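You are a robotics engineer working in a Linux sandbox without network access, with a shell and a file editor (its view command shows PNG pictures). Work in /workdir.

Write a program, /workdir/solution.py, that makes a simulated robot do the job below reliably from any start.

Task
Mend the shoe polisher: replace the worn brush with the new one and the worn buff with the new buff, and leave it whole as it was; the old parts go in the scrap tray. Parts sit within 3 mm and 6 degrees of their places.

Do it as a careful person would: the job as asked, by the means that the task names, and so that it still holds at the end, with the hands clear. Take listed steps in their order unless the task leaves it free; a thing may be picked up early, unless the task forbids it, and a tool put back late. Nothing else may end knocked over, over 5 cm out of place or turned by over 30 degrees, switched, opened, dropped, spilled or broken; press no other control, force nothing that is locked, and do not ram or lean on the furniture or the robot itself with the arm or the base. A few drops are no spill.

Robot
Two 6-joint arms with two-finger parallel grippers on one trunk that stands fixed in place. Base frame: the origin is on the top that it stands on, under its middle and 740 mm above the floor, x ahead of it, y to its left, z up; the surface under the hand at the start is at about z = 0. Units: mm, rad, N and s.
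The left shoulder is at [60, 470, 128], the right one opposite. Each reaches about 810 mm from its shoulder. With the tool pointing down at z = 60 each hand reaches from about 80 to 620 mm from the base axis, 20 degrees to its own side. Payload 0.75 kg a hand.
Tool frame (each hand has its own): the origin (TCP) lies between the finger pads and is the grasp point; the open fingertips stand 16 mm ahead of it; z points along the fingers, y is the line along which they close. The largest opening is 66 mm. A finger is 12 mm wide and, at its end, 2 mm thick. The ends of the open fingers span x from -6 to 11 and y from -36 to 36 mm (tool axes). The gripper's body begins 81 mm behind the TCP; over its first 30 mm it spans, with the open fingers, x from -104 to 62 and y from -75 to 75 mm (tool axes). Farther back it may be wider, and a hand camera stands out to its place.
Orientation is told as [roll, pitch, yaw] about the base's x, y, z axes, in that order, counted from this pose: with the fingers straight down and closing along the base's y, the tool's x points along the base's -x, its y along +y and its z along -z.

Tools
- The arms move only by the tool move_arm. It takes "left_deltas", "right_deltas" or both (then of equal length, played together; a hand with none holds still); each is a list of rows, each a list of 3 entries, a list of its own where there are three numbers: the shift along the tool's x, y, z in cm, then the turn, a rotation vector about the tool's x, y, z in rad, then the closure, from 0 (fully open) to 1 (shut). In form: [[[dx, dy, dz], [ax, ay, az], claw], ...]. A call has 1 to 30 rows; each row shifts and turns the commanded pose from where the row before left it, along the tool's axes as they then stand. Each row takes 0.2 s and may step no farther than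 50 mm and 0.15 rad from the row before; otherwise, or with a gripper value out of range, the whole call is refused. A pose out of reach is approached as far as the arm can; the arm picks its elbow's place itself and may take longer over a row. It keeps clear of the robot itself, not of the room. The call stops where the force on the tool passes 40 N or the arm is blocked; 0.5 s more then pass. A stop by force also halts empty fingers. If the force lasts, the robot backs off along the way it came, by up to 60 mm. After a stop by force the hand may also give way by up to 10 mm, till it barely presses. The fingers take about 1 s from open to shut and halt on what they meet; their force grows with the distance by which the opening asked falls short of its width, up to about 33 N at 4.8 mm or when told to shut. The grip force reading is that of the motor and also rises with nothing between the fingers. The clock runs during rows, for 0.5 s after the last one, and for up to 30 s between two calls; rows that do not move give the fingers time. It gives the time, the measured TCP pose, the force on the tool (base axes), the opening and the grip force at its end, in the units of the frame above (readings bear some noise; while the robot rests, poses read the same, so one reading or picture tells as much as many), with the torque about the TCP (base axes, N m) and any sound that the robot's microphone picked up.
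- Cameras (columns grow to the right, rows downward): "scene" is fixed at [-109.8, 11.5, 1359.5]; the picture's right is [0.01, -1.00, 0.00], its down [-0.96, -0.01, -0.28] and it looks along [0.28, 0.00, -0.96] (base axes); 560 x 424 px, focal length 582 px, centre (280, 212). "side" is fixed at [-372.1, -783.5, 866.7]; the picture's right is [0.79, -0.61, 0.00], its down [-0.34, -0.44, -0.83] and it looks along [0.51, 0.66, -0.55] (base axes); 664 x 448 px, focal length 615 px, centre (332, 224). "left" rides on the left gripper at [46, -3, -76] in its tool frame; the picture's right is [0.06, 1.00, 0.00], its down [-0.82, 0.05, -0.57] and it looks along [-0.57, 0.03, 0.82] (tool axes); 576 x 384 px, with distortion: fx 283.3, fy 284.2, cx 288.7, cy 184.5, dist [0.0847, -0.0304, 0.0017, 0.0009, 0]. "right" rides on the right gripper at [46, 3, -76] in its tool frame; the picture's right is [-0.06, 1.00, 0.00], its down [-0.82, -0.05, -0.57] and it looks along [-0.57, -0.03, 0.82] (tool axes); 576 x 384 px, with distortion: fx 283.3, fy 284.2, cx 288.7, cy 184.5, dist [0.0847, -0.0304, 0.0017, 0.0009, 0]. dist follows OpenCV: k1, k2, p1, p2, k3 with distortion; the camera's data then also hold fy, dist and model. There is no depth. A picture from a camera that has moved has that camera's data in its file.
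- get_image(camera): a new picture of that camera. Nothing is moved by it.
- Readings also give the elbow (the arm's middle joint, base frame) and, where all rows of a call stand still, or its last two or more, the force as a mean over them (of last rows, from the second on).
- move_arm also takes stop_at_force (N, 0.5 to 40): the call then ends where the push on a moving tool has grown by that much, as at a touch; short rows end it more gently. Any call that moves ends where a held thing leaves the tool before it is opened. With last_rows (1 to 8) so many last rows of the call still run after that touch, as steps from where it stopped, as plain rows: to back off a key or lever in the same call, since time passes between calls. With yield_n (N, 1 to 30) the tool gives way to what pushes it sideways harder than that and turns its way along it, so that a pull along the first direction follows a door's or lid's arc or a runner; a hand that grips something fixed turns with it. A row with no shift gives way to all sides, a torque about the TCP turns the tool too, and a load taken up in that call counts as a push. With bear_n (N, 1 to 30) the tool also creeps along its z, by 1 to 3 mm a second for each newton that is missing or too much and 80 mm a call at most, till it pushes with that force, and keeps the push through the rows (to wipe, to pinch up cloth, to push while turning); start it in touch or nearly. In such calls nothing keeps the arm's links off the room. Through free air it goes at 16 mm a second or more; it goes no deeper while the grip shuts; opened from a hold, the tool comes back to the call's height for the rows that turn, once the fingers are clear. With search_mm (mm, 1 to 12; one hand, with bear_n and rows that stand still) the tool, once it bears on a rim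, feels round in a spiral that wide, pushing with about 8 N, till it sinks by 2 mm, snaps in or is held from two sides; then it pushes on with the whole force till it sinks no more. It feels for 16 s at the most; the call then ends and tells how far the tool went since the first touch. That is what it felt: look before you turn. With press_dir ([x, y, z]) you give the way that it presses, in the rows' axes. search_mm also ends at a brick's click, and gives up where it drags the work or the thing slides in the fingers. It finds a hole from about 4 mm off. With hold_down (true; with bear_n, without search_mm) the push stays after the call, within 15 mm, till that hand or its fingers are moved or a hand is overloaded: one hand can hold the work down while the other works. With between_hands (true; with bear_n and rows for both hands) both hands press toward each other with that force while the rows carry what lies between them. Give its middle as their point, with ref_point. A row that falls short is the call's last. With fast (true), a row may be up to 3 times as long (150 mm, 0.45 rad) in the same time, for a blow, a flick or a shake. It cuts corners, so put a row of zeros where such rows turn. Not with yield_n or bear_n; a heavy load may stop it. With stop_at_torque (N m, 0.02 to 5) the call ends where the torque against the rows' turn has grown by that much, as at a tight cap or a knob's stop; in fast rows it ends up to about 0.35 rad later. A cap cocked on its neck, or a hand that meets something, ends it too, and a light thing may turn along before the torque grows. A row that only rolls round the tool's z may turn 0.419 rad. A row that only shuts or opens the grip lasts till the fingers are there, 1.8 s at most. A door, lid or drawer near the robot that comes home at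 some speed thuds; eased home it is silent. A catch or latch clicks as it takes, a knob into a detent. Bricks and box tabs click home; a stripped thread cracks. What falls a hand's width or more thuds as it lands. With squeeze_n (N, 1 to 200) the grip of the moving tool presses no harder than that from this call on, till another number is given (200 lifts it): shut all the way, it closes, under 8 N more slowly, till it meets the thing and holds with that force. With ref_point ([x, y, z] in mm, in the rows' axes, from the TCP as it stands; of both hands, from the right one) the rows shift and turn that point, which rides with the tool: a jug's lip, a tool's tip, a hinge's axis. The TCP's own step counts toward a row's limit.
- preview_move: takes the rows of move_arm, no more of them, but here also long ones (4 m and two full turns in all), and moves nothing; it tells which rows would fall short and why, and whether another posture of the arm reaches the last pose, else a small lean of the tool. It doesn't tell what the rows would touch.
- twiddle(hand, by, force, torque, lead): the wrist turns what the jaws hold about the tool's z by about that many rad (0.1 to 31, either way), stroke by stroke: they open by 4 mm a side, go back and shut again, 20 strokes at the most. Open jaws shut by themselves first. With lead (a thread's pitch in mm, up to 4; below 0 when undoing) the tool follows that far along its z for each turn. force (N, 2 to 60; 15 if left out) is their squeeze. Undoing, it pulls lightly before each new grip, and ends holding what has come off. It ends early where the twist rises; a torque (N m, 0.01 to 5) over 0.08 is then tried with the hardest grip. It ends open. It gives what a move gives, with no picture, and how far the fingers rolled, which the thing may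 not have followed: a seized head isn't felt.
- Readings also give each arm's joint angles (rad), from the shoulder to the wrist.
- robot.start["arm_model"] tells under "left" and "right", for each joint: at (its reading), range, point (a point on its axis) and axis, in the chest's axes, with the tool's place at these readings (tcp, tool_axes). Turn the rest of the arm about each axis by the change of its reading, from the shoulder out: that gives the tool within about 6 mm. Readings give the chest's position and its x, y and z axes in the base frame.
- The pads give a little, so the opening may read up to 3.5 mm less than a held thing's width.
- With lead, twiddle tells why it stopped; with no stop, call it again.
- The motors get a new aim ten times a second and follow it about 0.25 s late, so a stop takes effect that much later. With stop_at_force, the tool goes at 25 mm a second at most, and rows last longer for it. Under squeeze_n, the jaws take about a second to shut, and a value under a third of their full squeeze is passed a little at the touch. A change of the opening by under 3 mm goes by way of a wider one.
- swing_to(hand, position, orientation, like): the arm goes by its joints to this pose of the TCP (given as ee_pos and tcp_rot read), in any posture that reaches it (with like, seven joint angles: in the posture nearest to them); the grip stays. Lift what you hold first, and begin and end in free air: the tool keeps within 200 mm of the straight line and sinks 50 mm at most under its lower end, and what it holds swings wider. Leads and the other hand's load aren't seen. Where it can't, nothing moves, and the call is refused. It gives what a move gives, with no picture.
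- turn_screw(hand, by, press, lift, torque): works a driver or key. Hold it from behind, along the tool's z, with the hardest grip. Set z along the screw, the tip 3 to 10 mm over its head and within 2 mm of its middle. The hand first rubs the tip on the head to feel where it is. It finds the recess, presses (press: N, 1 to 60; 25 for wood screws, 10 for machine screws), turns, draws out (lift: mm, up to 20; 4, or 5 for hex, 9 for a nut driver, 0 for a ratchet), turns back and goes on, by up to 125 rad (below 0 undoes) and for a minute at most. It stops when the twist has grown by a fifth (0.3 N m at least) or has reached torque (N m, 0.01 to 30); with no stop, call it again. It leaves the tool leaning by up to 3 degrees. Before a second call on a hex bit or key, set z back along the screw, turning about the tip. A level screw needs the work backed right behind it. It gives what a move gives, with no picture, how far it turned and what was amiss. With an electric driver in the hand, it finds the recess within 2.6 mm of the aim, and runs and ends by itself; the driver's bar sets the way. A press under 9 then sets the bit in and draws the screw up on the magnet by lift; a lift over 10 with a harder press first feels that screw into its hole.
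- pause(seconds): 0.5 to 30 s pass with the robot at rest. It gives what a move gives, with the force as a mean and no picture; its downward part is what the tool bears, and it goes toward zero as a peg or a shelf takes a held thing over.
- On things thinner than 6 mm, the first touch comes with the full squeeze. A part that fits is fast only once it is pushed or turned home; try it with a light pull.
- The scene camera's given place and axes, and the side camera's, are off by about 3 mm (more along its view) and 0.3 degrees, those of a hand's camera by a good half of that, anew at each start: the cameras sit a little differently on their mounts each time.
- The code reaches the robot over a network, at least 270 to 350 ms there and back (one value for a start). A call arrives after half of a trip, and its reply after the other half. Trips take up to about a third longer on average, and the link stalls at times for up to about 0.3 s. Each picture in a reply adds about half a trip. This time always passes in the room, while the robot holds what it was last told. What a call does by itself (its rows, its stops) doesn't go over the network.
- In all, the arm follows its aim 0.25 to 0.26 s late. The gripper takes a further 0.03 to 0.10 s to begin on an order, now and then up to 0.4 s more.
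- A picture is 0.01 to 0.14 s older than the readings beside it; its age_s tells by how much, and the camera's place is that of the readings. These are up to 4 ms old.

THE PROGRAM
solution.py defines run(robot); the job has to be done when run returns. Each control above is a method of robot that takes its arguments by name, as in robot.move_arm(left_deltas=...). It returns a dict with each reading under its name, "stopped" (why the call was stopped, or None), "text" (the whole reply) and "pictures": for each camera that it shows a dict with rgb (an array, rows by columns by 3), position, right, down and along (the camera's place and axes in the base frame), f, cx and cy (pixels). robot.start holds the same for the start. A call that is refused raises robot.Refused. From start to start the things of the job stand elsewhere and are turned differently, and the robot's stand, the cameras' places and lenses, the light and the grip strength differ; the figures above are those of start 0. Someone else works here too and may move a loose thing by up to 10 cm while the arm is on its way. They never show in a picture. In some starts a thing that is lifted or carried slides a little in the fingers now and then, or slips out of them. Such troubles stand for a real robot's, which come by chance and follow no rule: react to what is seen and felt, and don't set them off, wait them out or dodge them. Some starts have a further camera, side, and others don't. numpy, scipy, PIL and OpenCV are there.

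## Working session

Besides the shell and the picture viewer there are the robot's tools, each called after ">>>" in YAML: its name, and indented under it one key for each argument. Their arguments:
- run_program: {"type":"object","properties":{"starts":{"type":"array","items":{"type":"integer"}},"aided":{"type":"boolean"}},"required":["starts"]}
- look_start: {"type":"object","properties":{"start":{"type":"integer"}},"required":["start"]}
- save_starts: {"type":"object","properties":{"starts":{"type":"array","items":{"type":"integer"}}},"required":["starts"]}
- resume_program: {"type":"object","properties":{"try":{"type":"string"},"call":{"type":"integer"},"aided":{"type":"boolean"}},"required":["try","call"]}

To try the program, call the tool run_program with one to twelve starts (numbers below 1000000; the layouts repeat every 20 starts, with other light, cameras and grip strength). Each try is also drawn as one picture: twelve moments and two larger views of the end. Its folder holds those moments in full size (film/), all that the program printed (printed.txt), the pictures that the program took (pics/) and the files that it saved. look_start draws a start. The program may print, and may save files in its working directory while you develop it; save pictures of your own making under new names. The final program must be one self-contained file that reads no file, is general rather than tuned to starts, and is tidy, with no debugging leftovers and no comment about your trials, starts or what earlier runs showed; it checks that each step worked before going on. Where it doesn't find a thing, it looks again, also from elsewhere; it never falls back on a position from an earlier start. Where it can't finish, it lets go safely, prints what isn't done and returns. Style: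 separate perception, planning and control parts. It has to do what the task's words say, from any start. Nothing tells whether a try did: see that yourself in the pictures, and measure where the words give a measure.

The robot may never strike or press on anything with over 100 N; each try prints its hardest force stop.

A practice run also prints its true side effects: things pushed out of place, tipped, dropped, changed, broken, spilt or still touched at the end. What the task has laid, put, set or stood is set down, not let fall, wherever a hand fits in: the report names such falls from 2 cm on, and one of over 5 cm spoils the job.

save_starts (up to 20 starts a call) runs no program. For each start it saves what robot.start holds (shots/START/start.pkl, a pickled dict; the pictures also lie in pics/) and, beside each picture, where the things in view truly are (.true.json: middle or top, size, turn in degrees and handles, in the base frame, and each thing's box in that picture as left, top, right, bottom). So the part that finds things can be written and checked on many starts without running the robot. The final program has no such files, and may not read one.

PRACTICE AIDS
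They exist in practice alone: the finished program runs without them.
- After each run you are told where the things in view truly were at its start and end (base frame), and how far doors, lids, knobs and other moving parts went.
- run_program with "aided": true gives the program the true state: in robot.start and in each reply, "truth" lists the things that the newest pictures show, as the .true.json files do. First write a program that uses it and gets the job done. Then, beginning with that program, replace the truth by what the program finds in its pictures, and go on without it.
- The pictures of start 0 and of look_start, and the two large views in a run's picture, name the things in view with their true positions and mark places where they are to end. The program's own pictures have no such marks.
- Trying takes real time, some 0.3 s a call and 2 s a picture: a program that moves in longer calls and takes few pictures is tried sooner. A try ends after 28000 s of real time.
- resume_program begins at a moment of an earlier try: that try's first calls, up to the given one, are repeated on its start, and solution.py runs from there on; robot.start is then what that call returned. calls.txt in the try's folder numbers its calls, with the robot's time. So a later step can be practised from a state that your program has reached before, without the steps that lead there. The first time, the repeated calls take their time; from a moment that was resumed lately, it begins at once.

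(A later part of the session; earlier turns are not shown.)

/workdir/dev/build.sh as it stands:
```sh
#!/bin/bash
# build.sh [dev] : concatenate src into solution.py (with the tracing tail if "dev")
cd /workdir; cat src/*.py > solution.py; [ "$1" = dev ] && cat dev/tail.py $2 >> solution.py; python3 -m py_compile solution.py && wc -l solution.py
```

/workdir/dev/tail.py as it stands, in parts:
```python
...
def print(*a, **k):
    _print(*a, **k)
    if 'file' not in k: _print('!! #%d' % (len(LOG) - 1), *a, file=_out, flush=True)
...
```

>>> run_program:
  starts: [905114,33028,650005,742986,118417,290119,563340,871262,407773,984694,25908,336851]
  aided: false

```text
start 905114: the program ran to its end; ended at 644 s after 298 calls; force stops 0; side effects: none; picture: runs/036_start905114/film.png
truly, at the start (base frame, mm): new brush middle [398.0, 375.0, 63.0], turned -35.0 degrees; shaft spacer middle [285.0, 170.0, 95.0], turned 90.0 degrees; new buff middle [323.0, -285.0, 63.0], turned -7.0 degrees; shaft spacer middle [285.0, -120.0, 95.0], turned -90.0 degrees; end cap middle [285.0, 190.0, 95.0], turned 90.0 degrees; end cap middle [285.0, -140.0, 95.0], turned 90.0 degrees; worn brush middle [285.0, 144.0, 95.0], turned 90.0 degrees; worn buff middle [285.0, -94.0, 95.0], turned -90.0 degrees; scrap tray top [425.0, 75.0, 4.0], turned 97.0 degrees; scrap tray middle [425.0, 75.0, 15.0], turned 97.0 degrees; wheel cradle middle [398.0, 375.0, 13.0], turned -125.0 degrees; wheel cradle middle [323.0, -285.0, 13.0], turned -97.0 degrees; leaflet middle [638.0, 54.0, 133.0], turned -88.0 degrees; shoe nozzle middle [351.0, 535.0, 43.0], turned -90.0 degrees; timer knob middle [245.0, 535.0, 9.0], turned -90.0 degrees
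truly, at the end (base frame, mm): new brush middle [285.0, 144.0, 95.0], turned 0.0 degrees; shaft spacer middle [285.0, 169.0, 95.0], turned 180.0 degrees; new buff middle [285.0, -94.0, 95.0], turned 180.0 degrees; shaft spacer middle [285.0, -119.0, 95.0], turned 0.0 degrees; end cap middle [285.0, 190.0, 95.0], turned 180.0 degrees; end cap middle [285.0, -140.0, 95.0], turned 0.0 degrees; worn brush middle [418.0, 135.0, 22.0], turned 97.0 degrees; worn buff middle [434.0, 5.0, 22.0], turned 96.0 degrees; scrap tray top [425.0, 75.0, 4.0], turned 97.0 degrees; shoe nozzle middle [351.0, 535.0, 43.0], turned -90.0 degrees; timer knob middle [245.0, 535.0, 9.0], turned -90.0 degrees; shoe nozzle middle [351.0, 615.0, 43.0], turned -90.0 degrees; wheel cradle middle [398.0, 375.0, 13.0], turned -125.0 degrees; short air tube middle [460.0, 535.0, 45.0], turned -90.0 degrees; wheel cradle middle [323.0, -285.0, 13.0], turned -97.0 degrees; scent cartridge middle [245.0, 615.0, 20.0], turned -90.0 degrees

start 33028: the program ran to its end; ended at 627 s after 289 calls; force stops 0; side effects: none; picture: runs/036_start33028/film.png
truly, at the start (base frame, mm): new brush middle [280.0, 312.0, 63.0], turned 39.0 degrees; shaft spacer middle [235.0, 170.0, 95.0], turned 90.0 degrees; new buff middle [401.0, -284.0, 63.0], turned -27.0 degrees; shaft spacer middle [235.0, -120.0, 95.0], turned -90.0 degrees; end cap middle [235.0, 190.0, 95.0], turned 90.0 degrees; end cap middle [235.0, -140.0, 95.0], turned 90.0 degrees; worn brush middle [235.0, 144.0, 95.0], turned 90.0 degrees; worn buff middle [235.0, -94.0, 95.0], turned -90.0 degrees; scrap tray top [405.0, 25.0, 4.0], turned -90.0 degrees; wheel cradle middle [280.0, 312.0, 13.0], turned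 -51.0 degrees; scrap tray middle [405.0, 25.0, 15.0], turned -90.0 degrees; leaflet middle [588.0, 30.0, 133.0], turned -91.0 degrees; wheel cradle middle [401.0, -284.0, 13.0], turned -117.0 degrees; shoe nozzle middle [301.0, 535.0, 43.0], turned -90.0 degrees; short air tube middle [410.0, 535.0, 45.0], turned -90.0 degrees; timer knob middle [195.0, 535.0, 9.0], turned -90.0 degrees
truly, at the end (base frame, mm): new brush middle [235.0, 144.0, 95.0], turned 0.0 degrees; shaft spacer middle [235.0, 169.0, 95.0], turned 180.0 degrees; new buff middle [235.0, -94.0, 95.0], turned 180.0 degrees; shaft spacer middle [235.0, -119.0, 95.0], turned 0.0 degrees; end cap middle [235.0, 190.0, 95.0], turned 180.0 degrees; end cap middle [235.0, -140.0, 95.0], turned 0.0 degrees; worn brush middle [406.0, 92.0, 22.0], turned 91.0 degrees; worn buff middle [407.0, -43.0, 22.0], turned 90.0 degrees; scrap tray top [405.0, 25.0, 4.0], turned -90.0 degrees; shoe nozzle middle [301.0, 535.0, 43.0], turned -90.0 degrees; short air tube middle [410.0, 535.0, 45.0], turned -90.0 degrees; shoe nozzle middle [301.0, 615.0, 43.0], turned -90.0 degrees; long air tube middle [410.0, 615.0, 70.0], turned -90.0 degrees; wheel cradle middle [280.0, 312.0, 13.0], turned -51.0 degrees; timer knob middle [195.0, 535.0, 9.0], turned -90.0 degrees; wheel cradle middle [401.0, -284.0, 13.0], turned -117.0 degrees

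start 650005: the program ran to its end; ended at 650 s after 303 calls; force stops 0; side effects: none; picture: runs/036_start650005/film.png
truly, at the start (base frame, mm): new brush middle [279.0, 282.0, 63.0], turned -38.0 degrees; shaft spacer middle [235.0, 170.0, 95.0], turned 90.0 degrees; new buff middle [286.0, -353.0, 63.0], turned -20.0 degrees; shaft spacer middle [235.0, -120.0, 95.0], turned -90.0 degrees; end cap middle [235.0, 190.0, 95.0], turned 90.0 degrees; end cap middle [235.0, -140.0, 95.0], turned 90.0 degrees; worn brush middle [235.0, 144.0, 95.0], turned 90.0 degrees; worn buff middle [235.0, -94.0, 95.0], turned -90.0 degrees; scrap tray top [405.0, 25.0, 4.0], turned -90.0 degrees; scrap tray middle [405.0, 25.0, 15.0], turned -90.0 degrees; wheel cradle middle [279.0, 282.0, 13.0], turned -128.0 degrees; leaflet middle [584.0, 25.0, 133.0], turned -90.0 degrees; wheel cradle middle [286.0, -353.0, 13.0], turned -110.0 degrees
truly, at the end (base frame, mm): new brush middle [235.0, 144.0, 95.0], turned 0.0 degrees; shaft spacer middle [235.0, 169.0, 95.0], turned 180.0 degrees; new buff middle [235.0, -94.0, 95.0], turned 180.0 degrees; shaft spacer middle [235.0, -119.0, 95.0], turned 0.0 degrees; end cap middle [235.0, 190.0, 95.0], turned 180.0 degrees; end cap middle [235.0, -140.0, 95.0], turned 0.0 degrees; worn brush middle [407.0, 97.0, 22.0], turned 90.0 degrees; worn buff middle [407.0, -39.0, 22.0], turned 88.0 degrees; scrap tray top [405.0, 25.0, 4.0], turned -90.0 degrees; shoe nozzle middle [301.0, 535.0, 43.0], turned -90.0 degrees; wheel cradle middle [286.0, -353.0, 13.0], turned -110.0 degrees; short air tube middle [410.0, 535.0, 45.0], turned -90.0 degrees; shoe nozzle middle [301.0, 615.0, 43.0], turned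 -90.0 degrees; long air tube middle [410.0, 615.0, 70.0], turned -90.0 degrees; timer knob middle [195.0, 535.0, 9.0], turned -90.0 degrees; wheel cradle middle [281.0, 285.0, 13.0], turned -128.0 degrees

start 742986: the program ran to its end; ended at 694 s after 308 calls; force stops 0; side effects: none; picture: runs/036_start742986/film.png
truly, at the start (base frame, mm): new brush middle [360.0, 341.0, 63.0], turned 1.0 degrees; shaft spacer middle [285.0, 120.0, 95.0], turned 90.0 degrees; new buff middle [425.0, -354.0, 63.0], turned 29.0 degrees; shaft spacer middle [285.0, -170.0, 95.0], turned -90.0 degrees; end cap middle [285.0, 140.0, 95.0], turned 90.0 degrees; end cap middle [285.0, -190.0, 95.0], turned 90.0 degrees; worn brush middle [285.0, 94.0, 95.0], turned 90.0 degrees; worn buff middle [285.0, -144.0, 95.0], turned -90.0 degrees; scrap tray top [439.0, -125.0, 4.0], turned -86.0 degrees; scrap tray middle [439.0, -125.0, 15.0], turned -86.0 degrees; wheel cradle middle [360.0, 341.0, 13.0], turned -89.0 degrees; wheel cradle middle [425.0, -354.0, 13.0], turned -61.0 degrees; leaflet middle [637.0, -38.0, 133.0], turned -91.0 degrees; shoe nozzle middle [351.0, 485.0, 43.0], turned -90.0 degrees
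truly, at the end (base frame, mm): new brush middle [285.0, 94.0, 95.0], turned 0.0 degrees; shaft spacer middle [285.0, 119.0, 95.0], turned -180.0 degrees; new buff middle [285.0, -144.0, 95.0], turned 180.0 degrees; shaft spacer middle [285.0, -170.0, 95.0], turned 0.0 degrees; end cap middle [285.0, 140.0, 95.0], turned 180.0 degrees; end cap middle [285.0, -190.0, 95.0], turned -179.0 degrees; worn brush middle [437.0, -57.0, 22.0], turned 95.0 degrees; worn buff middle [450.0, -175.0, 22.0], turned 49.0 degrees; scrap tray top [441.0, -125.0, 4.0], turned -85.0 degrees; shoe nozzle middle [351.0, 485.0, 43.0], turned -90.0 degrees; shoe nozzle middle [351.0, 565.0, 43.0], turned -90.0 degrees; timer knob middle [245.0, 485.0, 9.0], turned -90.0 degrees; short air tube middle [460.0, 485.0, 45.0], turned -90.0 degrees; scent cartridge middle [245.0, 565.0, 20.0], turned -90.0 degrees; long air tube middle [460.0, 565.0, 70.0], turned -90.0 degrees; wheel cradle middle [360.0, 341.0, 13.0], turned -89.0 degrees

start 118417: the program ran to its end; ended at 626 s after 284 calls; force stops 0; side effects: none; picture: runs/036_start118417/film.png
truly, at the start (base frame, mm): new brush middle [501.0, 280.0, 63.0], turned -36.0 degrees; shaft spacer middle [285.0, 120.0, 95.0], turned 90.0 degrees; new buff middle [303.0, -309.0, 63.0], turned 19.0 degrees; shaft spacer middle [285.0, -170.0, 95.0], turned -90.0 degrees; end cap middle [285.0, 140.0, 95.0], turned 90.0 degrees; end cap middle [285.0, -190.0, 95.0], turned 90.0 degrees; worn brush middle [285.0, 94.0, 95.0], turned 90.0 degrees; worn buff middle [285.0, -144.0, 95.0], turned -90.0 degrees; scrap tray top [455.0, -25.0, 4.0], turned -90.0 degrees; wheel cradle middle [304.0, -309.0,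 13.0], turned -71.0 degrees; scrap tray middle [455.0, -25.0, 15.0], turned -90.0 degrees; wheel cradle middle [501.0, 280.0, 13.0], turned -126.0 degrees; shoe nozzle middle [351.0, 485.0, 43.0], turned -90.0 degrees; leaflet middle [642.0, -19.0, 133.0], turned -89.0 degrees
truly, at the end (base frame, mm): new brush middle [285.0, 94.0, 95.0], turned 0.0 degrees; shaft spacer middle [285.0, 119.0, 95.0], turned -180.0 degrees; new buff middle [285.0, -144.0, 95.0], turned -180.0 degrees; shaft spacer middle [285.0, -169.0, 95.0], turned 0.0 degrees; end cap middle [285.0, 140.0, 95.0], turned -180.0 degrees; end cap middle [285.0, -190.0, 95.0], turned 0.0 degrees; worn brush middle [458.0, 39.0, 22.0], turned 90.0 degrees; worn buff middle [455.0, -96.0, 22.0], turned 90.0 degrees; scrap tray top [455.0, -25.0, 4.0], turned -90.0 degrees; shoe nozzle middle [351.0, 485.0, 43.0], turned -90.0 degrees; shoe nozzle middle [351.0, 565.0, 43.0], turned -90.0 degrees; timer knob middle [245.0, 485.0, 9.0], turned -90.0 degrees; short air tube middle [460.0, 485.0, 45.0], turned -90.0 degrees; long air tube middle [460.0, 565.0, 70.0], turned -90.0 degrees; wheel cradle middle [304.0, -309.0, 13.0], turned -71.0 degrees; wheel cradle middle [501.0, 280.0, 13.0], turned -126.0 degrees

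start 290119: the program ran to its end; ended at 824 s after 379 calls; force stops 0; side effects: none; picture: runs/036_start290119/film.png
truly, at the start (base frame, mm): new brush middle [346.0, 265.0, 63.0], turned 37.0 degrees; shaft spacer middle [285.0, 70.0, 95.0], turned 90.0 degrees; new buff middle [307.0, -325.0, 63.0], turned 23.0 degrees; shaft spacer middle [285.0, -220.0, 95.0], turned -90.0 degrees; end cap middle [285.0, 90.0, 95.0], turned 90.0 degrees; end cap middle [285.0, -240.0, 95.0], turned 90.0 degrees; worn brush middle [285.0, 44.0, 95.0], turned 90.0 degrees; worn buff middle [285.0, -194.0, 95.0], turned -90.0 degrees; scrap tray top [430.0, 10.0, 4.0], turned 102.0 degrees; scrap tray middle [430.0, 10.0, 15.0], turned 102.0 degrees; wheel cradle middle [346.0, 265.0, 13.0], turned -53.0 degrees; wheel cradle middle [307.0, -325.0, 13.0], turned -67.0 degrees; leaflet middle [634.0, -75.0, 133.0], turned -90.0 degrees; shoe nozzle middle [351.0, 435.0, 43.0], turned -90.0 degrees
truly, at the end (base frame, mm): new brush middle [285.0, 44.0, 95.0], turned 0.0 degrees; shaft spacer middle [285.0, 69.0, 95.0], turned 0.0 degrees; new buff middle [285.0, -195.0, 95.0], turned 180.0 degrees; shaft spacer middle [241.0, -179.0, 7.0], turned 70.0 degrees; end cap middle [285.0, 90.0, 95.0], turned 180.0 degrees; end cap middle [173.0, -252.0, 12.0], turned -1.0 degrees; worn brush middle [444.0, -50.0, 22.0], turned 103.0 degrees; worn buff middle [417.0, 71.0, 22.0], turned 102.0 degrees; scrap tray top [430.0, 10.0, 4.0], turned 102.0 degrees; shoe nozzle middle [351.0, 435.0, 43.0], turned -90.0 degrees; shoe nozzle middle [351.0, 515.0, 43.0], turned -90.0 degrees; scent cartridge middle [245.0, 515.0, 20.0], turned -90.0 degrees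; timer knob middle [245.0, 435.0, 9.0], turned -90.0 degrees; long air tube middle [460.0, 515.0, 70.0], turned -90.0 degrees; short air tube middle [460.0, 435.0, 45.0], turned -90.0 degrees; wheel cradle middle [311.0, -338.0, 13.0], turned -64.0 degrees
Trying again: the buff spacer slipped out of the fingers.
Trying again: the fingers did not get hold of the buff spacer.
Trying again: the fingers did not get hold of the buff spacer.
Trying again: the fingers did not get hold of the buff spacer.
Trying again: the fingers did not get hold of the buff spacer.
Trying again: the fingers did not get hold of the buff spacer.
Trying again: the fingers did not get hold of the buff spacer.
Trying again: the fingers did not get hold of the buff spacer.
Trying again: the fingers did not get hold of the buff spacer.
Not done: replacing the buff, because the buff spacer could not be handled.

start 563340: the program ran to its end; ended at 647 s after 282 calls; force stops 0; side effects: none; picture: runs/036_start563340/film.png
truly, at the start (base frame, mm): new brush middle [403.0, 325.0, 63.0], turned 5.0 degrees; shaft spacer middle [235.0, 170.0, 95.0], turned 90.0 degrees; new buff middle [274.0, -289.0, 63.0], turned 31.0 degrees; shaft spacer middle [235.0, -120.0, 95.0], turned -90.0 degrees; end cap middle [235.0, 190.0, 95.0], turned 90.0 degrees; end cap middle [235.0, -140.0, 95.0], turned 90.0 degrees; worn brush middle [235.0, 144.0, 95.0], turned 90.0 degrees; worn buff middle [235.0, -94.0, 95.0], turned -90.0 degrees; scrap tray top [405.0, 25.0, 4.0], turned -90.0 degrees; scrap tray middle [405.0, 25.0, 15.0], turned -90.0 degrees; wheel cradle middle [403.0, 325.0, 13.0], turned -85.0 degrees; wheel cradle middle [274.0, -289.0, 13.0], turned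 -59.0 degrees; leaflet middle [584.0, 25.0, 133.0], turned -90.0 degrees; shoe nozzle middle [301.0, 535.0, 43.0], turned -90.0 degrees
truly, at the end (base frame, mm): new brush middle [235.0, 144.0, 95.0], turned 0.0 degrees; shaft spacer middle [235.0, 169.0, 95.0], turned 0.0 degrees; new buff middle [235.0, -94.0, 95.0], turned -180.0 degrees; shaft spacer middle [235.0, -119.0, 95.0], turned 0.0 degrees; end cap middle [235.0, 190.0, 95.0], turned 180.0 degrees; end cap middle [235.0, -140.0, 95.0], turned 0.0 degrees; worn brush middle [405.0, 91.0, 22.0], turned 90.0 degrees; worn buff middle [406.0, -48.0, 22.0], turned 89.0 degrees; scrap tray top [405.0, 25.0, 4.0], turned -90.0 degrees; shoe nozzle middle [301.0, 535.0, 43.0], turned -90.0 degrees; short air tube middle [410.0, 535.0, 45.0], turned -90.0 degrees; shoe nozzle middle [301.0, 615.0, 43.0], turned -90.0 degrees; long air tube middle [410.0, 615.0, 70.0], turned -90.0 degrees; wheel cradle middle [274.0, -289.0, 13.0], turned -59.0 degrees; timer knob middle [195.0, 535.0, 9.0], turned -90.0 degrees; wheel cradle middle [403.0, 325.0, 13.0], turned -85.0 degrees

start 871262: the program ran to its end; ended at 613 s after 285 calls; force stops 0; side effects: none; picture: runs/036_start871262/film.png
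truly, at the start (base frame, mm): new brush middle [349.0, 215.0, 63.0], turned -23.0 degrees; shaft spacer middle [235.0, 120.0, 95.0], turned 90.0 degrees; new buff middle [355.0, -244.0, 63.0], turned -13.0 degrees; shaft spacer middle [235.0, -170.0, 95.0], turned -90.0 degrees; end cap middle [235.0, 140.0, 95.0], turned 90.0 degrees; end cap middle [235.0, -190.0, 95.0], turned 90.0 degrees; worn brush middle [235.0, 94.0, 95.0], turned 90.0 degrees; worn buff middle [235.0, -144.0, 95.0], turned -90.0 degrees; scrap tray top [405.0, -25.0, 4.0], turned -90.0 degrees; wheel cradle middle [349.0, 215.0, 13.0], turned -113.0 degrees; wheel cradle middle [355.0, -244.0, 13.0], turned -103.0 degrees; scrap tray middle [405.0, -25.0, 15.0], turned -90.0 degrees; leaflet middle [586.0, -39.0, 133.0], turned -90.0 degrees; shoe nozzle middle [301.0, 485.0, 43.0], turned -90.0 degrees
truly, at the end (base frame, mm): new brush middle [235.0, 94.0, 95.0], turned 0.0 degrees; shaft spacer middle [235.0, 119.0, 95.0], turned 0.0 degrees; new buff middle [235.0, -144.0, 95.0], turned 0.0 degrees; shaft spacer middle [235.0, -169.0, 95.0], turned 180.0 degrees; end cap middle [235.0, 140.0, 95.0], turned 180.0 degrees; end cap middle [235.0, -190.0, 95.0], turned 0.0 degrees; worn brush middle [407.0, -87.0, 22.0], turned 91.0 degrees; worn buff middle [406.0, 34.0, 22.0], turned 89.0 degrees; scrap tray top [405.0, -25.0, 4.0], turned -90.0 degrees; shoe nozzle middle [301.0, 485.0, 43.0], turned -90.0 degrees; shoe nozzle middle [301.0, 565.0, 43.0], turned -90.0 degrees; short air tube middle [410.0, 485.0, 45.0], turned -90.0 degrees; long air tube middle [410.0, 565.0, 70.0], turned -90.0 degrees; timer knob middle [195.0, 485.0, 9.0], turned -90.0 degrees; scent cartridge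 middle [195.0, 565.0, 20.0], turned -90.0 degrees; wheel cradle middle [355.0, -244.0, 13.0], turned -103.0 degrees

start 407773: the program ran to its end; ended at 669 s after 325 calls; force stops 0; side effects: none; picture: runs/036_start407773/film.png
truly, at the start (base frame, mm): new brush middle [262.0, 226.0, 63.0], turned 19.0 degrees; shaft spacer middle [235.0, 70.0, 95.0], turned 90.0 degrees; new buff middle [322.0, -363.0, 63.0], turned 38.0 degrees; shaft spacer middle [235.0, -220.0, 95.0], turned -90.0 degrees; end cap middle [235.0, 90.0, 95.0], turned 90.0 degrees; end cap middle [235.0, -240.0, 95.0], turned 90.0 degrees; worn brush middle [235.0, 44.0, 95.0], turned 90.0 degrees; worn buff middle [235.0, -194.0, 95.0], turned -90.0 degrees; scrap tray top [405.0, -75.0, 4.0], turned -90.0 degrees; wheel cradle middle [322.0, -363.0, 13.0], turned -52.0 degrees; wheel cradle middle [262.0, 226.0, 13.0], turned -71.0 degrees; scrap tray middle [405.0, -75.0, 15.0], turned -90.0 degrees; leaflet middle [591.0, -128.0, 133.0], turned -91.0 degrees; shoe nozzle middle [301.0, 435.0, 43.0], turned -90.0 degrees
truly, at the end (base frame, mm): new brush middle [235.0, 44.0, 95.0], turned 0.0 degrees; shaft spacer middle [235.0, 69.0, 95.0], turned -180.0 degrees; new buff middle [235.0, -194.0, 95.0], turned -180.0 degrees; shaft spacer middle [235.0, -219.0, 95.0], turned 180.0 degrees; end cap middle [235.0, 90.0, 95.0], turned 0.0 degrees; end cap middle [235.0, -240.0, 95.0], turned 0.0 degrees; worn brush middle [406.0, -9.0, 22.0], turned 91.0 degrees; worn buff middle [406.0, -143.0, 22.0], turned 90.0 degrees; scrap tray top [405.0, -75.0, 4.0], turned -90.0 degrees; shoe nozzle middle [301.0, 435.0, 43.0], turned -90.0 degrees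; shoe nozzle middle [301.0, 515.0, 43.0], turned -90.0 degrees; long air tube middle [410.0, 515.0, 70.0], turned -90.0 degrees; short air tube middle [410.0, 435.0, 45.0], turned -90.0 degrees; wheel cradle middle [322.0, -363.0, 13.0], turned -52.0 degrees; scent cartridge middle [195.0, 515.0, 20.0], turned -90.0 degrees; timer knob middle [195.0, 435.0, 9.0], turned -90.0 degrees

start 984694: the program ran to its end; ended at 673 s after 317 calls; force stops 0; side effects: none; picture: runs/036_start984694/film.png
truly, at the start (base frame, mm): new brush middle [398.0, 375.0, 63.0], turned -35.0 degrees; shaft spacer middle [285.0, 170.0, 95.0], turned 90.0 degrees; new buff middle [323.0, -285.0, 63.0], turned -7.0 degrees; shaft spacer middle [285.0, -120.0, 95.0], turned -90.0 degrees; end cap middle [285.0, 190.0, 95.0], turned 90.0 degrees; end cap middle [285.0, -140.0, 95.0], turned 90.0 degrees; worn brush middle [285.0, 144.0, 95.0], turned 90.0 degrees; worn buff middle [285.0, -94.0, 95.0], turned -90.0 degrees; scrap tray top [425.0, 75.0, 4.0], turned 97.0 degrees; scrap tray middle [425.0, 75.0, 15.0], turned 97.0 degrees; wheel cradle middle [398.0, 375.0, 13.0], turned -125.0 degrees; wheel cradle middle [323.0, -285.0, 13.0], turned -97.0 degrees; shoe nozzle middle [351.0, 535.0, 43.0], turned -90.0 degrees; leaflet middle [638.0, 54.0, 133.0], turned -88.0 degrees; timer knob middle [245.0, 535.0, 9.0], turned -90.0 degrees; short air tube middle [460.0, 535.0, 45.0], turned -90.0 degrees
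truly, at the end (base frame, mm): new brush middle [285.0, 144.0, 95.0], turned 0.0 degrees; shaft spacer middle [285.0, 169.0, 95.0], turned -180.0 degrees; new buff middle [285.0, -94.0, 95.0], turned -180.0 degrees; shaft spacer middle [285.0, -119.0, 95.0], turned 0.0 degrees; end cap middle [285.0, 190.0, 95.0], turned 0.0 degrees; end cap middle [285.0, -140.0, 95.0], turned 0.0 degrees; worn brush middle [421.0, 128.0, 22.0], turned 96.0 degrees; worn buff middle [437.0, 6.0, 22.0], turned 74.0 degrees; scrap tray top [425.0, 75.0, 4.0], turned 97.0 degrees; shoe nozzle middle [351.0, 535.0, 43.0], turned -90.0 degrees; timer knob middle [245.0, 535.0, 9.0], turned -90.0 degrees; shoe nozzle middle [351.0, 615.0, 43.0], turned -90.0 degrees; wheel cradle middle [398.0, 375.0, 13.0], turned -125.0 degrees; short air tube middle [460.0, 535.0, 45.0], turned -90.0 degrees; wheel cradle middle [323.0, -285.0, 13.0], turned -97.0 degrees; scent cartridge middle [245.0, 615.0, 20.0], turned -90.0 degrees

start 25908: the program ran to its end; ended at 662 s after 310 calls; force stops 0; side effects: none; picture: runs/036_start25908/film.png
truly, at the start (base frame, mm): new brush middle [280.0, 312.0, 63.0], turned 39.0 degrees; shaft spacer middle [235.0, 170.0, 95.0], turned 90.0 degrees; new buff middle [401.0, -284.0, 63.0], turned -27.0 degrees; shaft spacer middle [235.0, -120.0, 95.0], turned -90.0 degrees; end cap middle [235.0, 190.0, 95.0], turned 90.0 degrees; end cap middle [235.0, -140.0, 95.0], turned 90.0 degrees; worn brush middle [235.0, 144.0, 95.0], turned 90.0 degrees; worn buff middle [235.0, -94.0, 95.0], turned -90.0 degrees; scrap tray top [405.0, 25.0, 4.0], turned -90.0 degrees; wheel cradle middle [280.0, 312.0, 13.0], turned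 -51.0 degrees; scrap tray middle [405.0, 25.0, 15.0], turned -90.0 degrees; leaflet middle [588.0, 30.0, 133.0], turned -91.0 degrees; wheel cradle middle [401.0, -284.0, 13.0], turned -117.0 degrees; shoe nozzle middle [301.0, 535.0, 43.0], turned -90.0 degrees; short air tube middle [410.0, 535.0, 45.0], turned -90.0 degrees
truly, at the end (base frame, mm): new brush middle [235.0, 144.0, 95.0], turned 180.0 degrees; shaft spacer middle [235.0, 169.0, 95.0], turned 180.0 degrees; new buff middle [235.0, -94.0, 95.0], turned 180.0 degrees; shaft spacer middle [235.0, -120.0, 95.0], turned -180.0 degrees; end cap middle [235.0, 190.0, 95.0], turned 180.0 degrees; end cap middle [235.0, -140.0, 95.0], turned 0.0 degrees; worn brush middle [407.0, 94.0, 22.0], turned 90.0 degrees; worn buff middle [407.0, -37.0, 22.0], turned 90.0 degrees; scrap tray top [405.0, 25.0, 4.0], turned -90.0 degrees; shoe nozzle middle [301.0, 535.0, 43.0], turned -90.0 degrees; short air tube middle [410.0, 535.0, 45.0], turned -90.0 degrees; shoe nozzle middle [301.0, 615.0, 43.0], turned -90.0 degrees; long air tube middle [410.0, 615.0, 70.0], turned -90.0 degrees; wheel cradle middle [279.0, 312.0, 13.0], turned -51.0 degrees; timer knob middle [195.0, 535.0, 9.0], turned -90.0 degrees; wheel cradle middle [401.0, -284.0, 13.0], turned -117.0 degrees

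start 336851: the program ran to its end; ended at 670 s after 313 calls; force stops 0; side effects: none; picture: runs/036_start336851/film.png
truly, at the start (base frame, mm): new brush middle [191.0, 312.0, 63.0], turned -34.0 degrees; shaft spacer middle [185.0, 170.0, 95.0], turned 90.0 degrees; new buff middle [215.0, -196.0, 63.0], turned -1.0 degrees; shaft spacer middle [185.0, -120.0, 95.0], turned -90.0 degrees; end cap middle [185.0, 190.0, 95.0], turned 90.0 degrees; end cap middle [185.0, -140.0, 95.0], turned 90.0 degrees; worn brush middle [185.0, 144.0, 95.0], turned 90.0 degrees; worn buff middle [185.0, -94.0, 95.0], turned -90.0 degrees; scrap tray top [329.0, 73.0, 4.0], turned 82.0 degrees; wheel cradle middle [191.0, 312.0, 13.0], turned -124.0 degrees; scrap tray middle [329.0, 73.0, 15.0], turned 82.0 degrees; leaflet middle [541.0, 103.0, 133.0], turned -90.0 degrees; shoe nozzle middle [251.0, 535.0, 43.0], turned -90.0 degrees; short air tube middle [360.0, 535.0, 45.0], turned -90.0 degrees; wheel cradle middle [215.0, -196.0, 13.0], turned -91.0 degrees
truly, at the end (base frame, mm): new brush middle [185.0, 144.0, 95.0], turned 180.0 degrees; shaft spacer middle [185.0, 170.0, 95.0], turned 0.0 degrees; new buff middle [185.0, -94.0, 95.0], turned -180.0 degrees; shaft spacer middle [185.0, -119.0, 95.0], turned 0.0 degrees; end cap middle [185.0, 190.0, 95.0], turned 0.0 degrees; end cap middle [185.0, -140.0, 95.0], turned 180.0 degrees; worn brush middle [340.0, 137.0, 22.0], turned 84.0 degrees; worn buff middle [318.0, 5.0, 22.0], turned 81.0 degrees; scrap tray top [329.0, 73.0, 4.0], turned 82.0 degrees; shoe nozzle middle [251.0, 535.0, 43.0], turned -90.0 degrees; short air tube middle [360.0, 535.0, 45.0], turned -90.0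 degrees; long air tube middle [360.0, 615.0, 70.0], turned -90.0 degrees; shoe nozzle middle [251.0, 615.0, 43.0], turned -90.0 degrees; wheel cradle middle [191.0, 312.0, 13.0], turned -124.0 degrees; timer knob middle [145.0, 535.0, 9.0], turned -90.0 degrees; wheel cradle middle [215.0, -226.0, 13.0], turned -91.0 degrees
```

View /workdir/runs/036_start290119/film.png

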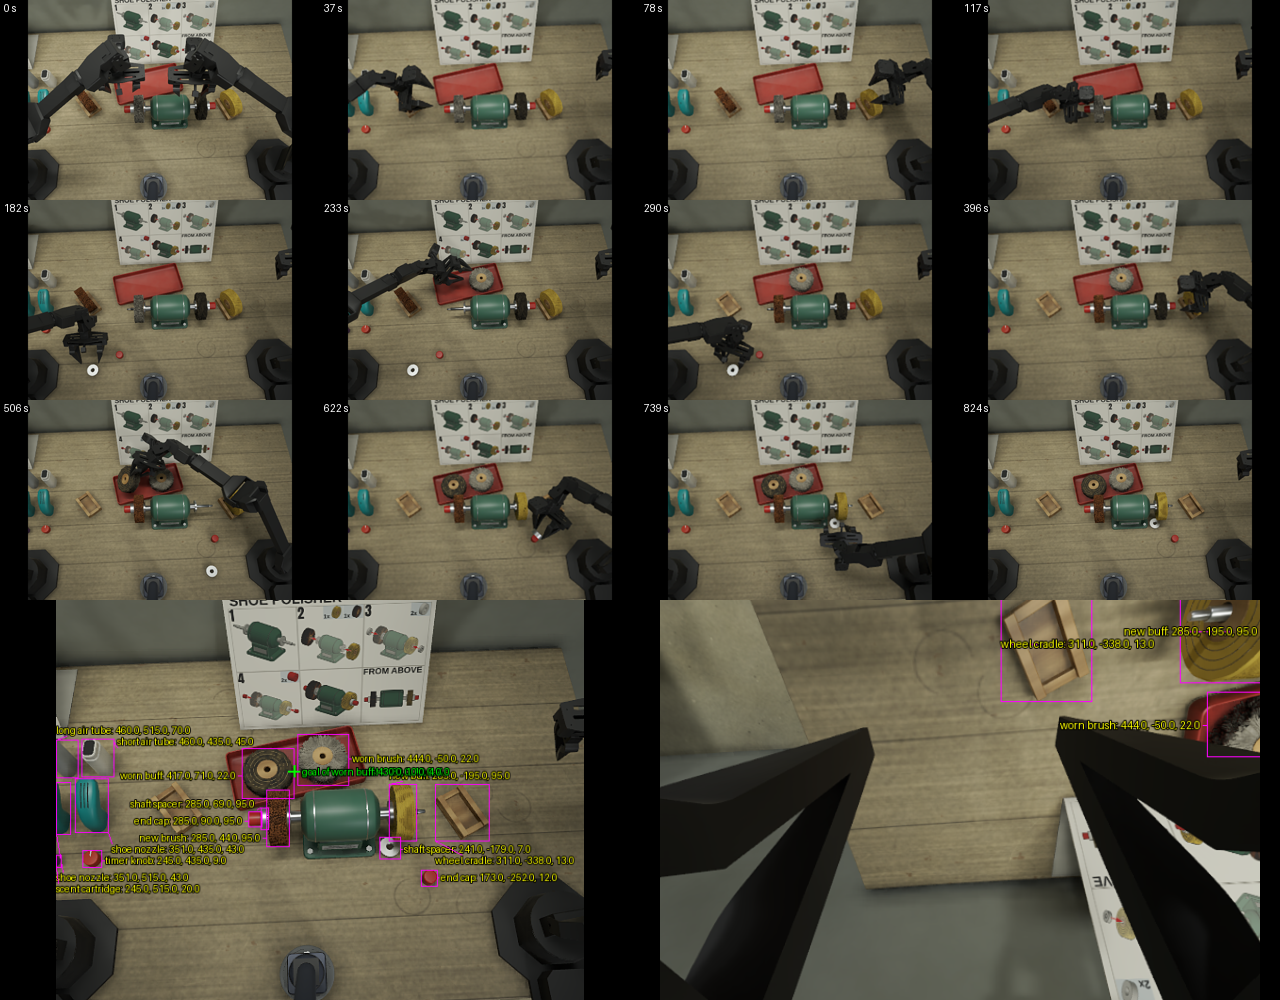

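```bash
cd /workdir && cp -r src /tmp/src036; cat dev/tail.py; ls runs/036_start290119/pics | tail -40 | tr '\n' ' '; tail -130 runs/036_start290119/calls.txt | tr '\n' ';'
```

```text
# ---------------- dev only ----------------
import functools, pickle, time as _time, traceback
np.set_printoptions(precision=1, suppress=True, linewidth=200)
LOG = []; FITS = []; _out = open('trace.txt', 'w')
def say(*a): print(*a, file=_out, flush=True)
class Rec:
    def __init__(s, robot): s.robot = robot; s.start = robot.start; s.Refused = robot.Refused; LOG.append(('start', {}, dict(robot.start)))
    def __getattr__(s, n):
        def f(**kw):
            r = getattr(s.robot, n)(**kw); LOG.append((n, kw, dict(r)))
            if n == 'move_arm':
                side = 'left' if 'left_deltas' in kw else 'right'
                extra = [l for l in r['text'].split('\n') if l and not l.startswith(('left', 'right', 'time', 'chest', 'stops so far'))]
                if r['stopped'] or extra or 'stop_at_force' in kw:
                    say('      #%d' % (len(LOG) - 1), side[0], 'lim', kw.get('stop_at_force'), 'F', r[side + '_contact_force'], 'w', r[side + '_grip_width'], [l.replace('the force on the tool changed by as much as was asked', 'FORCE').split('; the commanded')[0] for l in extra] or '')
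            return r
        return f
def _f(x):
    if isinstance(x, Pose): return 'P%s a%s' % (x.p.round(1), (x.axis * 100).round())
    if isinstance(x, Fit): return 'fit %.2f L%d %s' % (x.score, x.length, _f(x.pose))
    if isinstance(x, Part): return x.name
    if isinstance(x, tuple): return ' '.join(map(_f, x))
    return str(x)
def _trace(owner, name, before=False, after=None):
    g = owner if isinstance(owner, dict) else None
    old = g[name] if g else getattr(owner, name)
    @functools.wraps(old)
    def new(*a, **k):
        if before: say('#%d' % (len(LOG) - 1), name, *[x.name for x in a if isinstance(x, Part)])
        r = old(*a, **k)
        if after: after(r, *a, **k)
        return r
    if g: g[name] = new
    else: setattr(owner, name, new)
_look = Arm.look
def _look2(self):
    v = _look(self); v.call = len(LOG) - 1; v.truth = LOG[-1][2].get('truth'); return v
Arm.look = _look2
_lf = Job.look_from
def _lf2(self, name):
    v = _lf(self, name); v.call = len(LOG) - 1; v.truth = LOG[-1][2].get('truth'); return v
Job.look_from = _lf2
def _note(name, views, body, fit, screens=(), ref=None):
    v = views[-1]
    say('   ', name, '#%d' % v.call, _f(fit), '' if ref is None else 'd%s %.1fdeg' % (ref.local(fit.pose.p).round(1), np.degrees(angle_between(ref.axis, fit.pose.axis))))
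    FITS.append((name, v.call, fit.score, Outline(v, body, fit.pose, screens).pixels, v.project(fit.pose.p)))
for _n in ('make_way', 'park', 'scrap', 'mount', 'seek'): _trace(Repair, _n, True)
_G = globals()
_trace(_G, 'find_on_shaft', after=lambda r, views, end, part, screens: _note('shaft', views, part.kind.body, r, screens, end.pose.along(part.kind.seat)))
_trace(_G, 'find_in_hand', after=lambda r, view, kind, expected, screens=(): _note('hand', [view], kind.body, r, screens, expected))
_trace(_G, 'find_resting', after=lambda r, views, kind, guesses, reach, screens: _note('rest', views, kind.body, r, screens, guesses[0]))
_trace(_G, 'find_polisher', after=lambda r, views, guess: _note('polisher', views, WHOLE_POLISHER, r, (), guess))
_trace(_G, 'rim_lightness', after=lambda r, *a: say('    rim', round(r, 2)))
_trace(Figure, 'match', after=lambda r, s, views, guess, reach, swing: (reach < 30 or np.linalg.norm(r.pose.p - guess.p) > 6) and say('    figure', s.pieces[0][0], '#%d' % views[-1].call, _f(r), (r.pose.p - guess.p).round(1)))
_trace(Survey, 'adjust', after=lambda r, s: say('    survey', len(s.points), [int(x) for x in s.support.values()], *[(c.errors * np.where(c.spread < 0.1, 1e3, 1)).round() for c in s.support]))
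_trace(Hand, 'close_on', after=lambda r, s, part, tool: say('    closed #%d' % (len(LOG) - 1), part.name, 'w', s.arm.opening, 'miss', tool.local(s.arm.pose.p).round(1), 'q', s.arm.joints.round(1)))
_trace(Hand, 'set_down', after=lambda r, s, tool, floor: say('    set_down', _f(s.arm.held.pose), 'gap %.1f' % (s.arm.held.pose.p[2] - s.arm.held.kind.depth_below(s.arm.held.pose) - floor), 'q', s.arm.joints.round(1)))
_trace(_G, 'find_strays', after=lambda r, view, *a: say('    strays #%d' % view.call, *[_f(f) for f in r[:3]]))
_trace(Repair, 'confirm', after=lambda r, s, part, guess, v: say('    confirm', r, _f(guess)))
_trace(_G, 'find_wheels', after=lambda r, views, *a: say('    strays(w) #%d' % views[-1].call, *[_f(f) for f in r[:4]]))
_trace(Repair, 'push_home', after=lambda r, s, part, seat: say('    pushed', r, seat.local(part.pose.p).round(1), 'sag', (s.arm.sag * [1,1,1,1e3,1e3,1e3]).round(1)))
_trace(Planner, 'way_making', after=lambda r, s, end: say('    way', r))
_run = run
_print = print
def print(*a, **k):
    _print(*a, **k)
    if 'file' not in k: _print('!! #%d' % (len(LOG) - 1), *a, file=_out, flush=True)
def run(robot):
    t = _time.time()
    try: _run(Rec(robot))
    except Exception: print(traceback.format_exc())
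    finally:
        say('real', round(_time.time() - t)); pickle.dump(LOG, open('log.pkl', 'wb')); pickle.dump(FITS, open('fits.pkl', 'wb'))
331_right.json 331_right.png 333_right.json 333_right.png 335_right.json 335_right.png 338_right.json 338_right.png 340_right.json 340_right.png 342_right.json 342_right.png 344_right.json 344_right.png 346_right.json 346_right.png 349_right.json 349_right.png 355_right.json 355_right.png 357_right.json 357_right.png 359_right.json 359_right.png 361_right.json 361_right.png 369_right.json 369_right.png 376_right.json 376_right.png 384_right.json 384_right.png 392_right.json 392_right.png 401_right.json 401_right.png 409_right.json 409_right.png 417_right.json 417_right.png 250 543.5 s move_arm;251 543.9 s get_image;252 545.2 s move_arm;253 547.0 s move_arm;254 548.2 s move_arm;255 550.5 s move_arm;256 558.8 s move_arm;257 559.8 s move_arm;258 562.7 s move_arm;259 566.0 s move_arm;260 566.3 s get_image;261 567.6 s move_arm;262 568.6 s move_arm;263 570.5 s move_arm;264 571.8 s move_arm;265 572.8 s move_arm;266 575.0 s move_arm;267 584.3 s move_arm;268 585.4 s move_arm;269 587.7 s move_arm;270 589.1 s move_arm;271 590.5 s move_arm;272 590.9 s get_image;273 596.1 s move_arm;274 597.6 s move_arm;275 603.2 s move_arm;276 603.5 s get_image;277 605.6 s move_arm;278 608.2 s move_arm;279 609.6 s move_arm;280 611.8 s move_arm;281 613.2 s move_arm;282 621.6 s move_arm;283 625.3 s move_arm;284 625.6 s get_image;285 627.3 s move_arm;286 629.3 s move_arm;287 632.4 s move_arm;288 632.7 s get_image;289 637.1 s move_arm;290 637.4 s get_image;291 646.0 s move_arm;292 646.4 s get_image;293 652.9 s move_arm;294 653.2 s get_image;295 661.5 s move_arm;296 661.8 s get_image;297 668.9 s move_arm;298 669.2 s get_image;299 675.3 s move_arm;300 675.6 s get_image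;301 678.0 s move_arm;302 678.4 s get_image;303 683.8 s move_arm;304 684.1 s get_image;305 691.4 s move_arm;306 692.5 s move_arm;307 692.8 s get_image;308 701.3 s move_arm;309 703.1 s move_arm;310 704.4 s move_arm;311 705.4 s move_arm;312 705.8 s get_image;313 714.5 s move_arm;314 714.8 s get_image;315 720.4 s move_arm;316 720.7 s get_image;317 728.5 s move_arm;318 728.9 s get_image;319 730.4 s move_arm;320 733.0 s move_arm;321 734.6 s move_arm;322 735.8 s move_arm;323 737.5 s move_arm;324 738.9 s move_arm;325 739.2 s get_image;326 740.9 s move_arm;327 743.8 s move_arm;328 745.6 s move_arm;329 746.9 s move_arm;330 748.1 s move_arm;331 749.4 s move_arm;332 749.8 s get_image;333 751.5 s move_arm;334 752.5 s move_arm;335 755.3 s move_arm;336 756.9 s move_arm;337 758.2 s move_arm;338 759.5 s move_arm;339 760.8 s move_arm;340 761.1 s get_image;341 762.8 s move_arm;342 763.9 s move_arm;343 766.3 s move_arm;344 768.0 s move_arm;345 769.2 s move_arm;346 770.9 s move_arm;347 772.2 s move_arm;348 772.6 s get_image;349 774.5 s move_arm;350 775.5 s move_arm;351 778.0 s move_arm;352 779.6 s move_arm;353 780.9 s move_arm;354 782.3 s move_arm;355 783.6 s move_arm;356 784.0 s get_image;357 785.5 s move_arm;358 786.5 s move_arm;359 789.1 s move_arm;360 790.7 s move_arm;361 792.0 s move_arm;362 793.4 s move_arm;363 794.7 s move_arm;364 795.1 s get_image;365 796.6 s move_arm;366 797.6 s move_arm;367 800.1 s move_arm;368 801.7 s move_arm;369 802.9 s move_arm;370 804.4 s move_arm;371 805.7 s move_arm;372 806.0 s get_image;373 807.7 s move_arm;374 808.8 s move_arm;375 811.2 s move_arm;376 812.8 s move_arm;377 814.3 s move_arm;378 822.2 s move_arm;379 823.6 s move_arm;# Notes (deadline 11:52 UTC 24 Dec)
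```

```bash
cd /workdir && bash dev/build.sh dev && python3 - <<'E'
import cv2, glob, numpy as np
fs=sorted(glob.glob('runs/036_start290119/pics/*_right.png'))[-20:]
print([f.split('/')[-1][:3] for f in fs])
ims=[]
for f in fs[-20:][::1]:
    im=cv2.resize(cv2.imread(f),(320,213),interpolation=cv2.INTER_AREA); cv2.putText(im,f.split('/')[-1][:3],(4,16),0,0.55,(0,255,255),2); ims.append(im)
cv2.imwrite('/tmp/m1.png',np.vstack([np.hstack(ims[i:i+4]) for i in range(0,20,4)]))
E
```

```text
2212 solution.py
['331', '333', '335', '338', '340', '342', '344', '346', '349', '355', '357', '359', '361', '369', '376', '384', '392', '401', '409', '417']
```

View /tmp/m1.png

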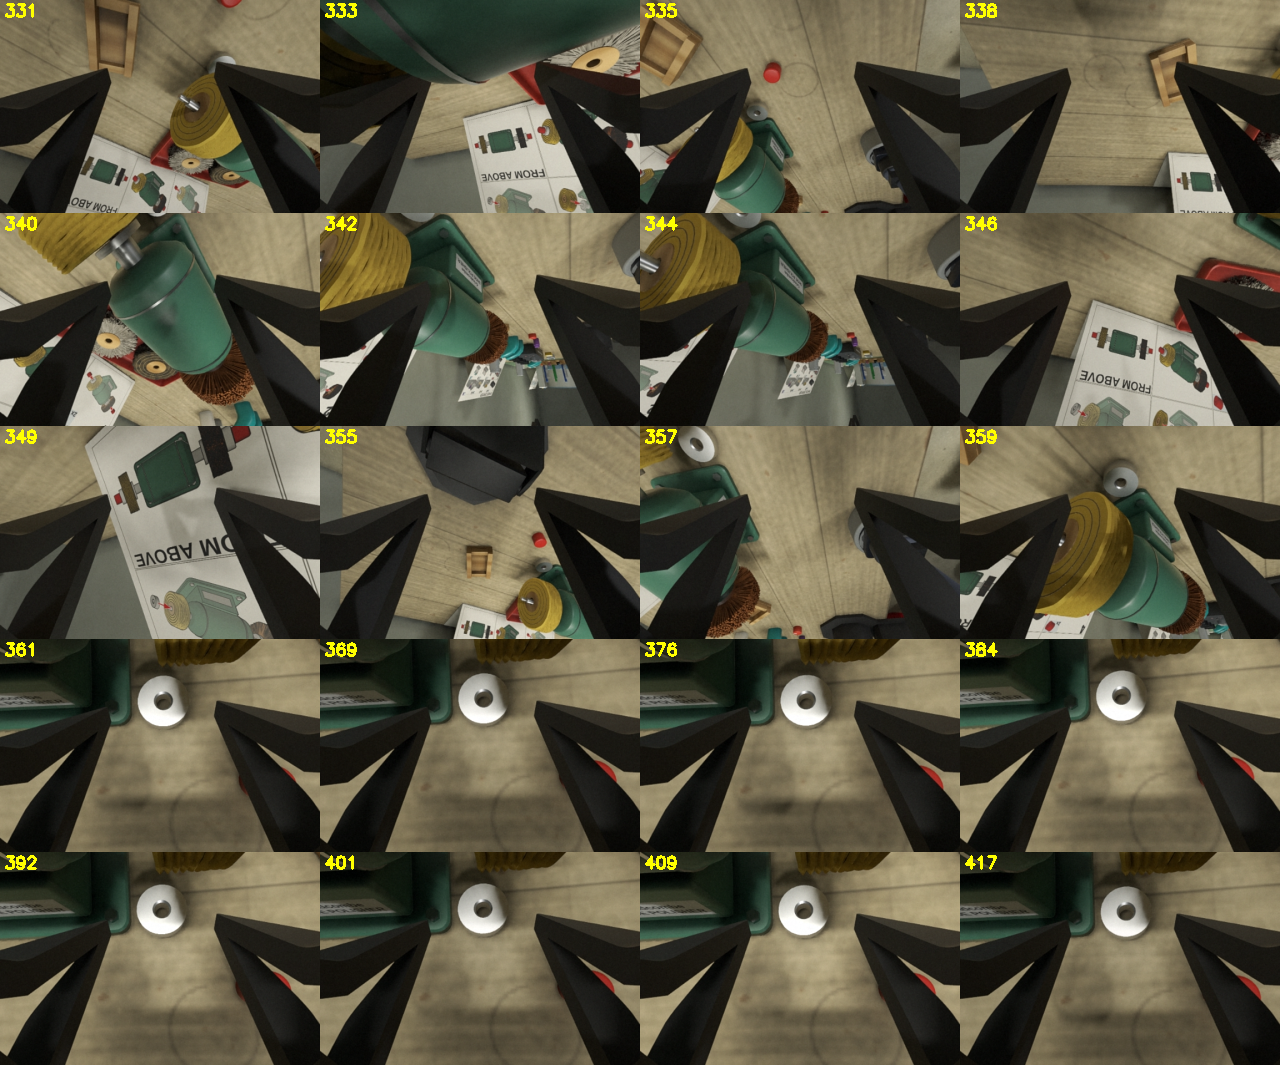

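>>> run_program:
  starts: [290119]
  aided: true

```text
start 290119: the program ran to its end; ended at 692 s after 316 calls; force stops 0; side effects: none; picture: runs/037_start290119/film.png
truly, at the start (base frame, mm): new brush middle [346.0, 265.0, 63.0], turned 37.0 degrees; shaft spacer middle [285.0, 70.0, 95.0], turned 90.0 degrees; new buff middle [307.0, -325.0, 63.0], turned 23.0 degrees; shaft spacer middle [285.0, -220.0, 95.0], turned -90.0 degrees; end cap middle [285.0, 90.0, 95.0], turned 90.0 degrees; end cap middle [285.0, -240.0, 95.0], turned 90.0 degrees; worn brush middle [285.0, 44.0, 95.0], turned 90.0 degrees; worn buff middle [285.0, -194.0, 95.0], turned -90.0 degrees; scrap tray top [430.0, 10.0, 4.0], turned 102.0 degrees; scrap tray middle [430.0, 10.0, 15.0], turned 102.0 degrees; wheel cradle middle [346.0, 265.0, 13.0], turned -53.0 degrees; wheel cradle middle [307.0, -325.0, 13.0], turned -67.0 degrees; leaflet middle [634.0, -75.0, 133.0], turned -90.0 degrees; shoe nozzle middle [351.0, 435.0, 43.0], turned -90.0 degrees
truly, at the end (base frame, mm): new brush middle [285.0, 44.0, 95.0], turned 0.0 degrees; shaft spacer middle [285.0, 69.0, 95.0], turned 0.0 degrees; new buff middle [285.0, -194.0, 95.0], turned 180.0 degrees; shaft spacer middle [285.0, -219.0, 95.0], turned 180.0 degrees; end cap middle [285.0, 90.0, 95.0], turned 180.0 degrees; end cap middle [285.0, -240.0, 95.0], turned 180.0 degrees; worn brush middle [441.0, -47.0, 22.0], turned 104.0 degrees; worn buff middle [418.0, 75.0, 22.0], turned 102.0 degrees; scrap tray top [430.0, 10.0, 4.0], turned 102.0 degrees; shoe nozzle middle [351.0, 435.0, 43.0], turned -90.0 degrees; shoe nozzle middle [351.0, 515.0, 43.0], turned -90.0 degrees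; long air tube middle [460.0, 515.0, 70.0], turned -90.0 degrees; scent cartridge middle [245.0, 515.0, 20.0], turned -90.0 degrees; timer knob middle [245.0, 435.0, 9.0], turned -90.0 degrees; short air tube middle [460.0, 435.0, 45.0], turned -90.0 degrees; wheel cradle middle [311.0, -335.0, 13.0], turned -64.0 degrees
Trying again: something lies under the worn buff.
```

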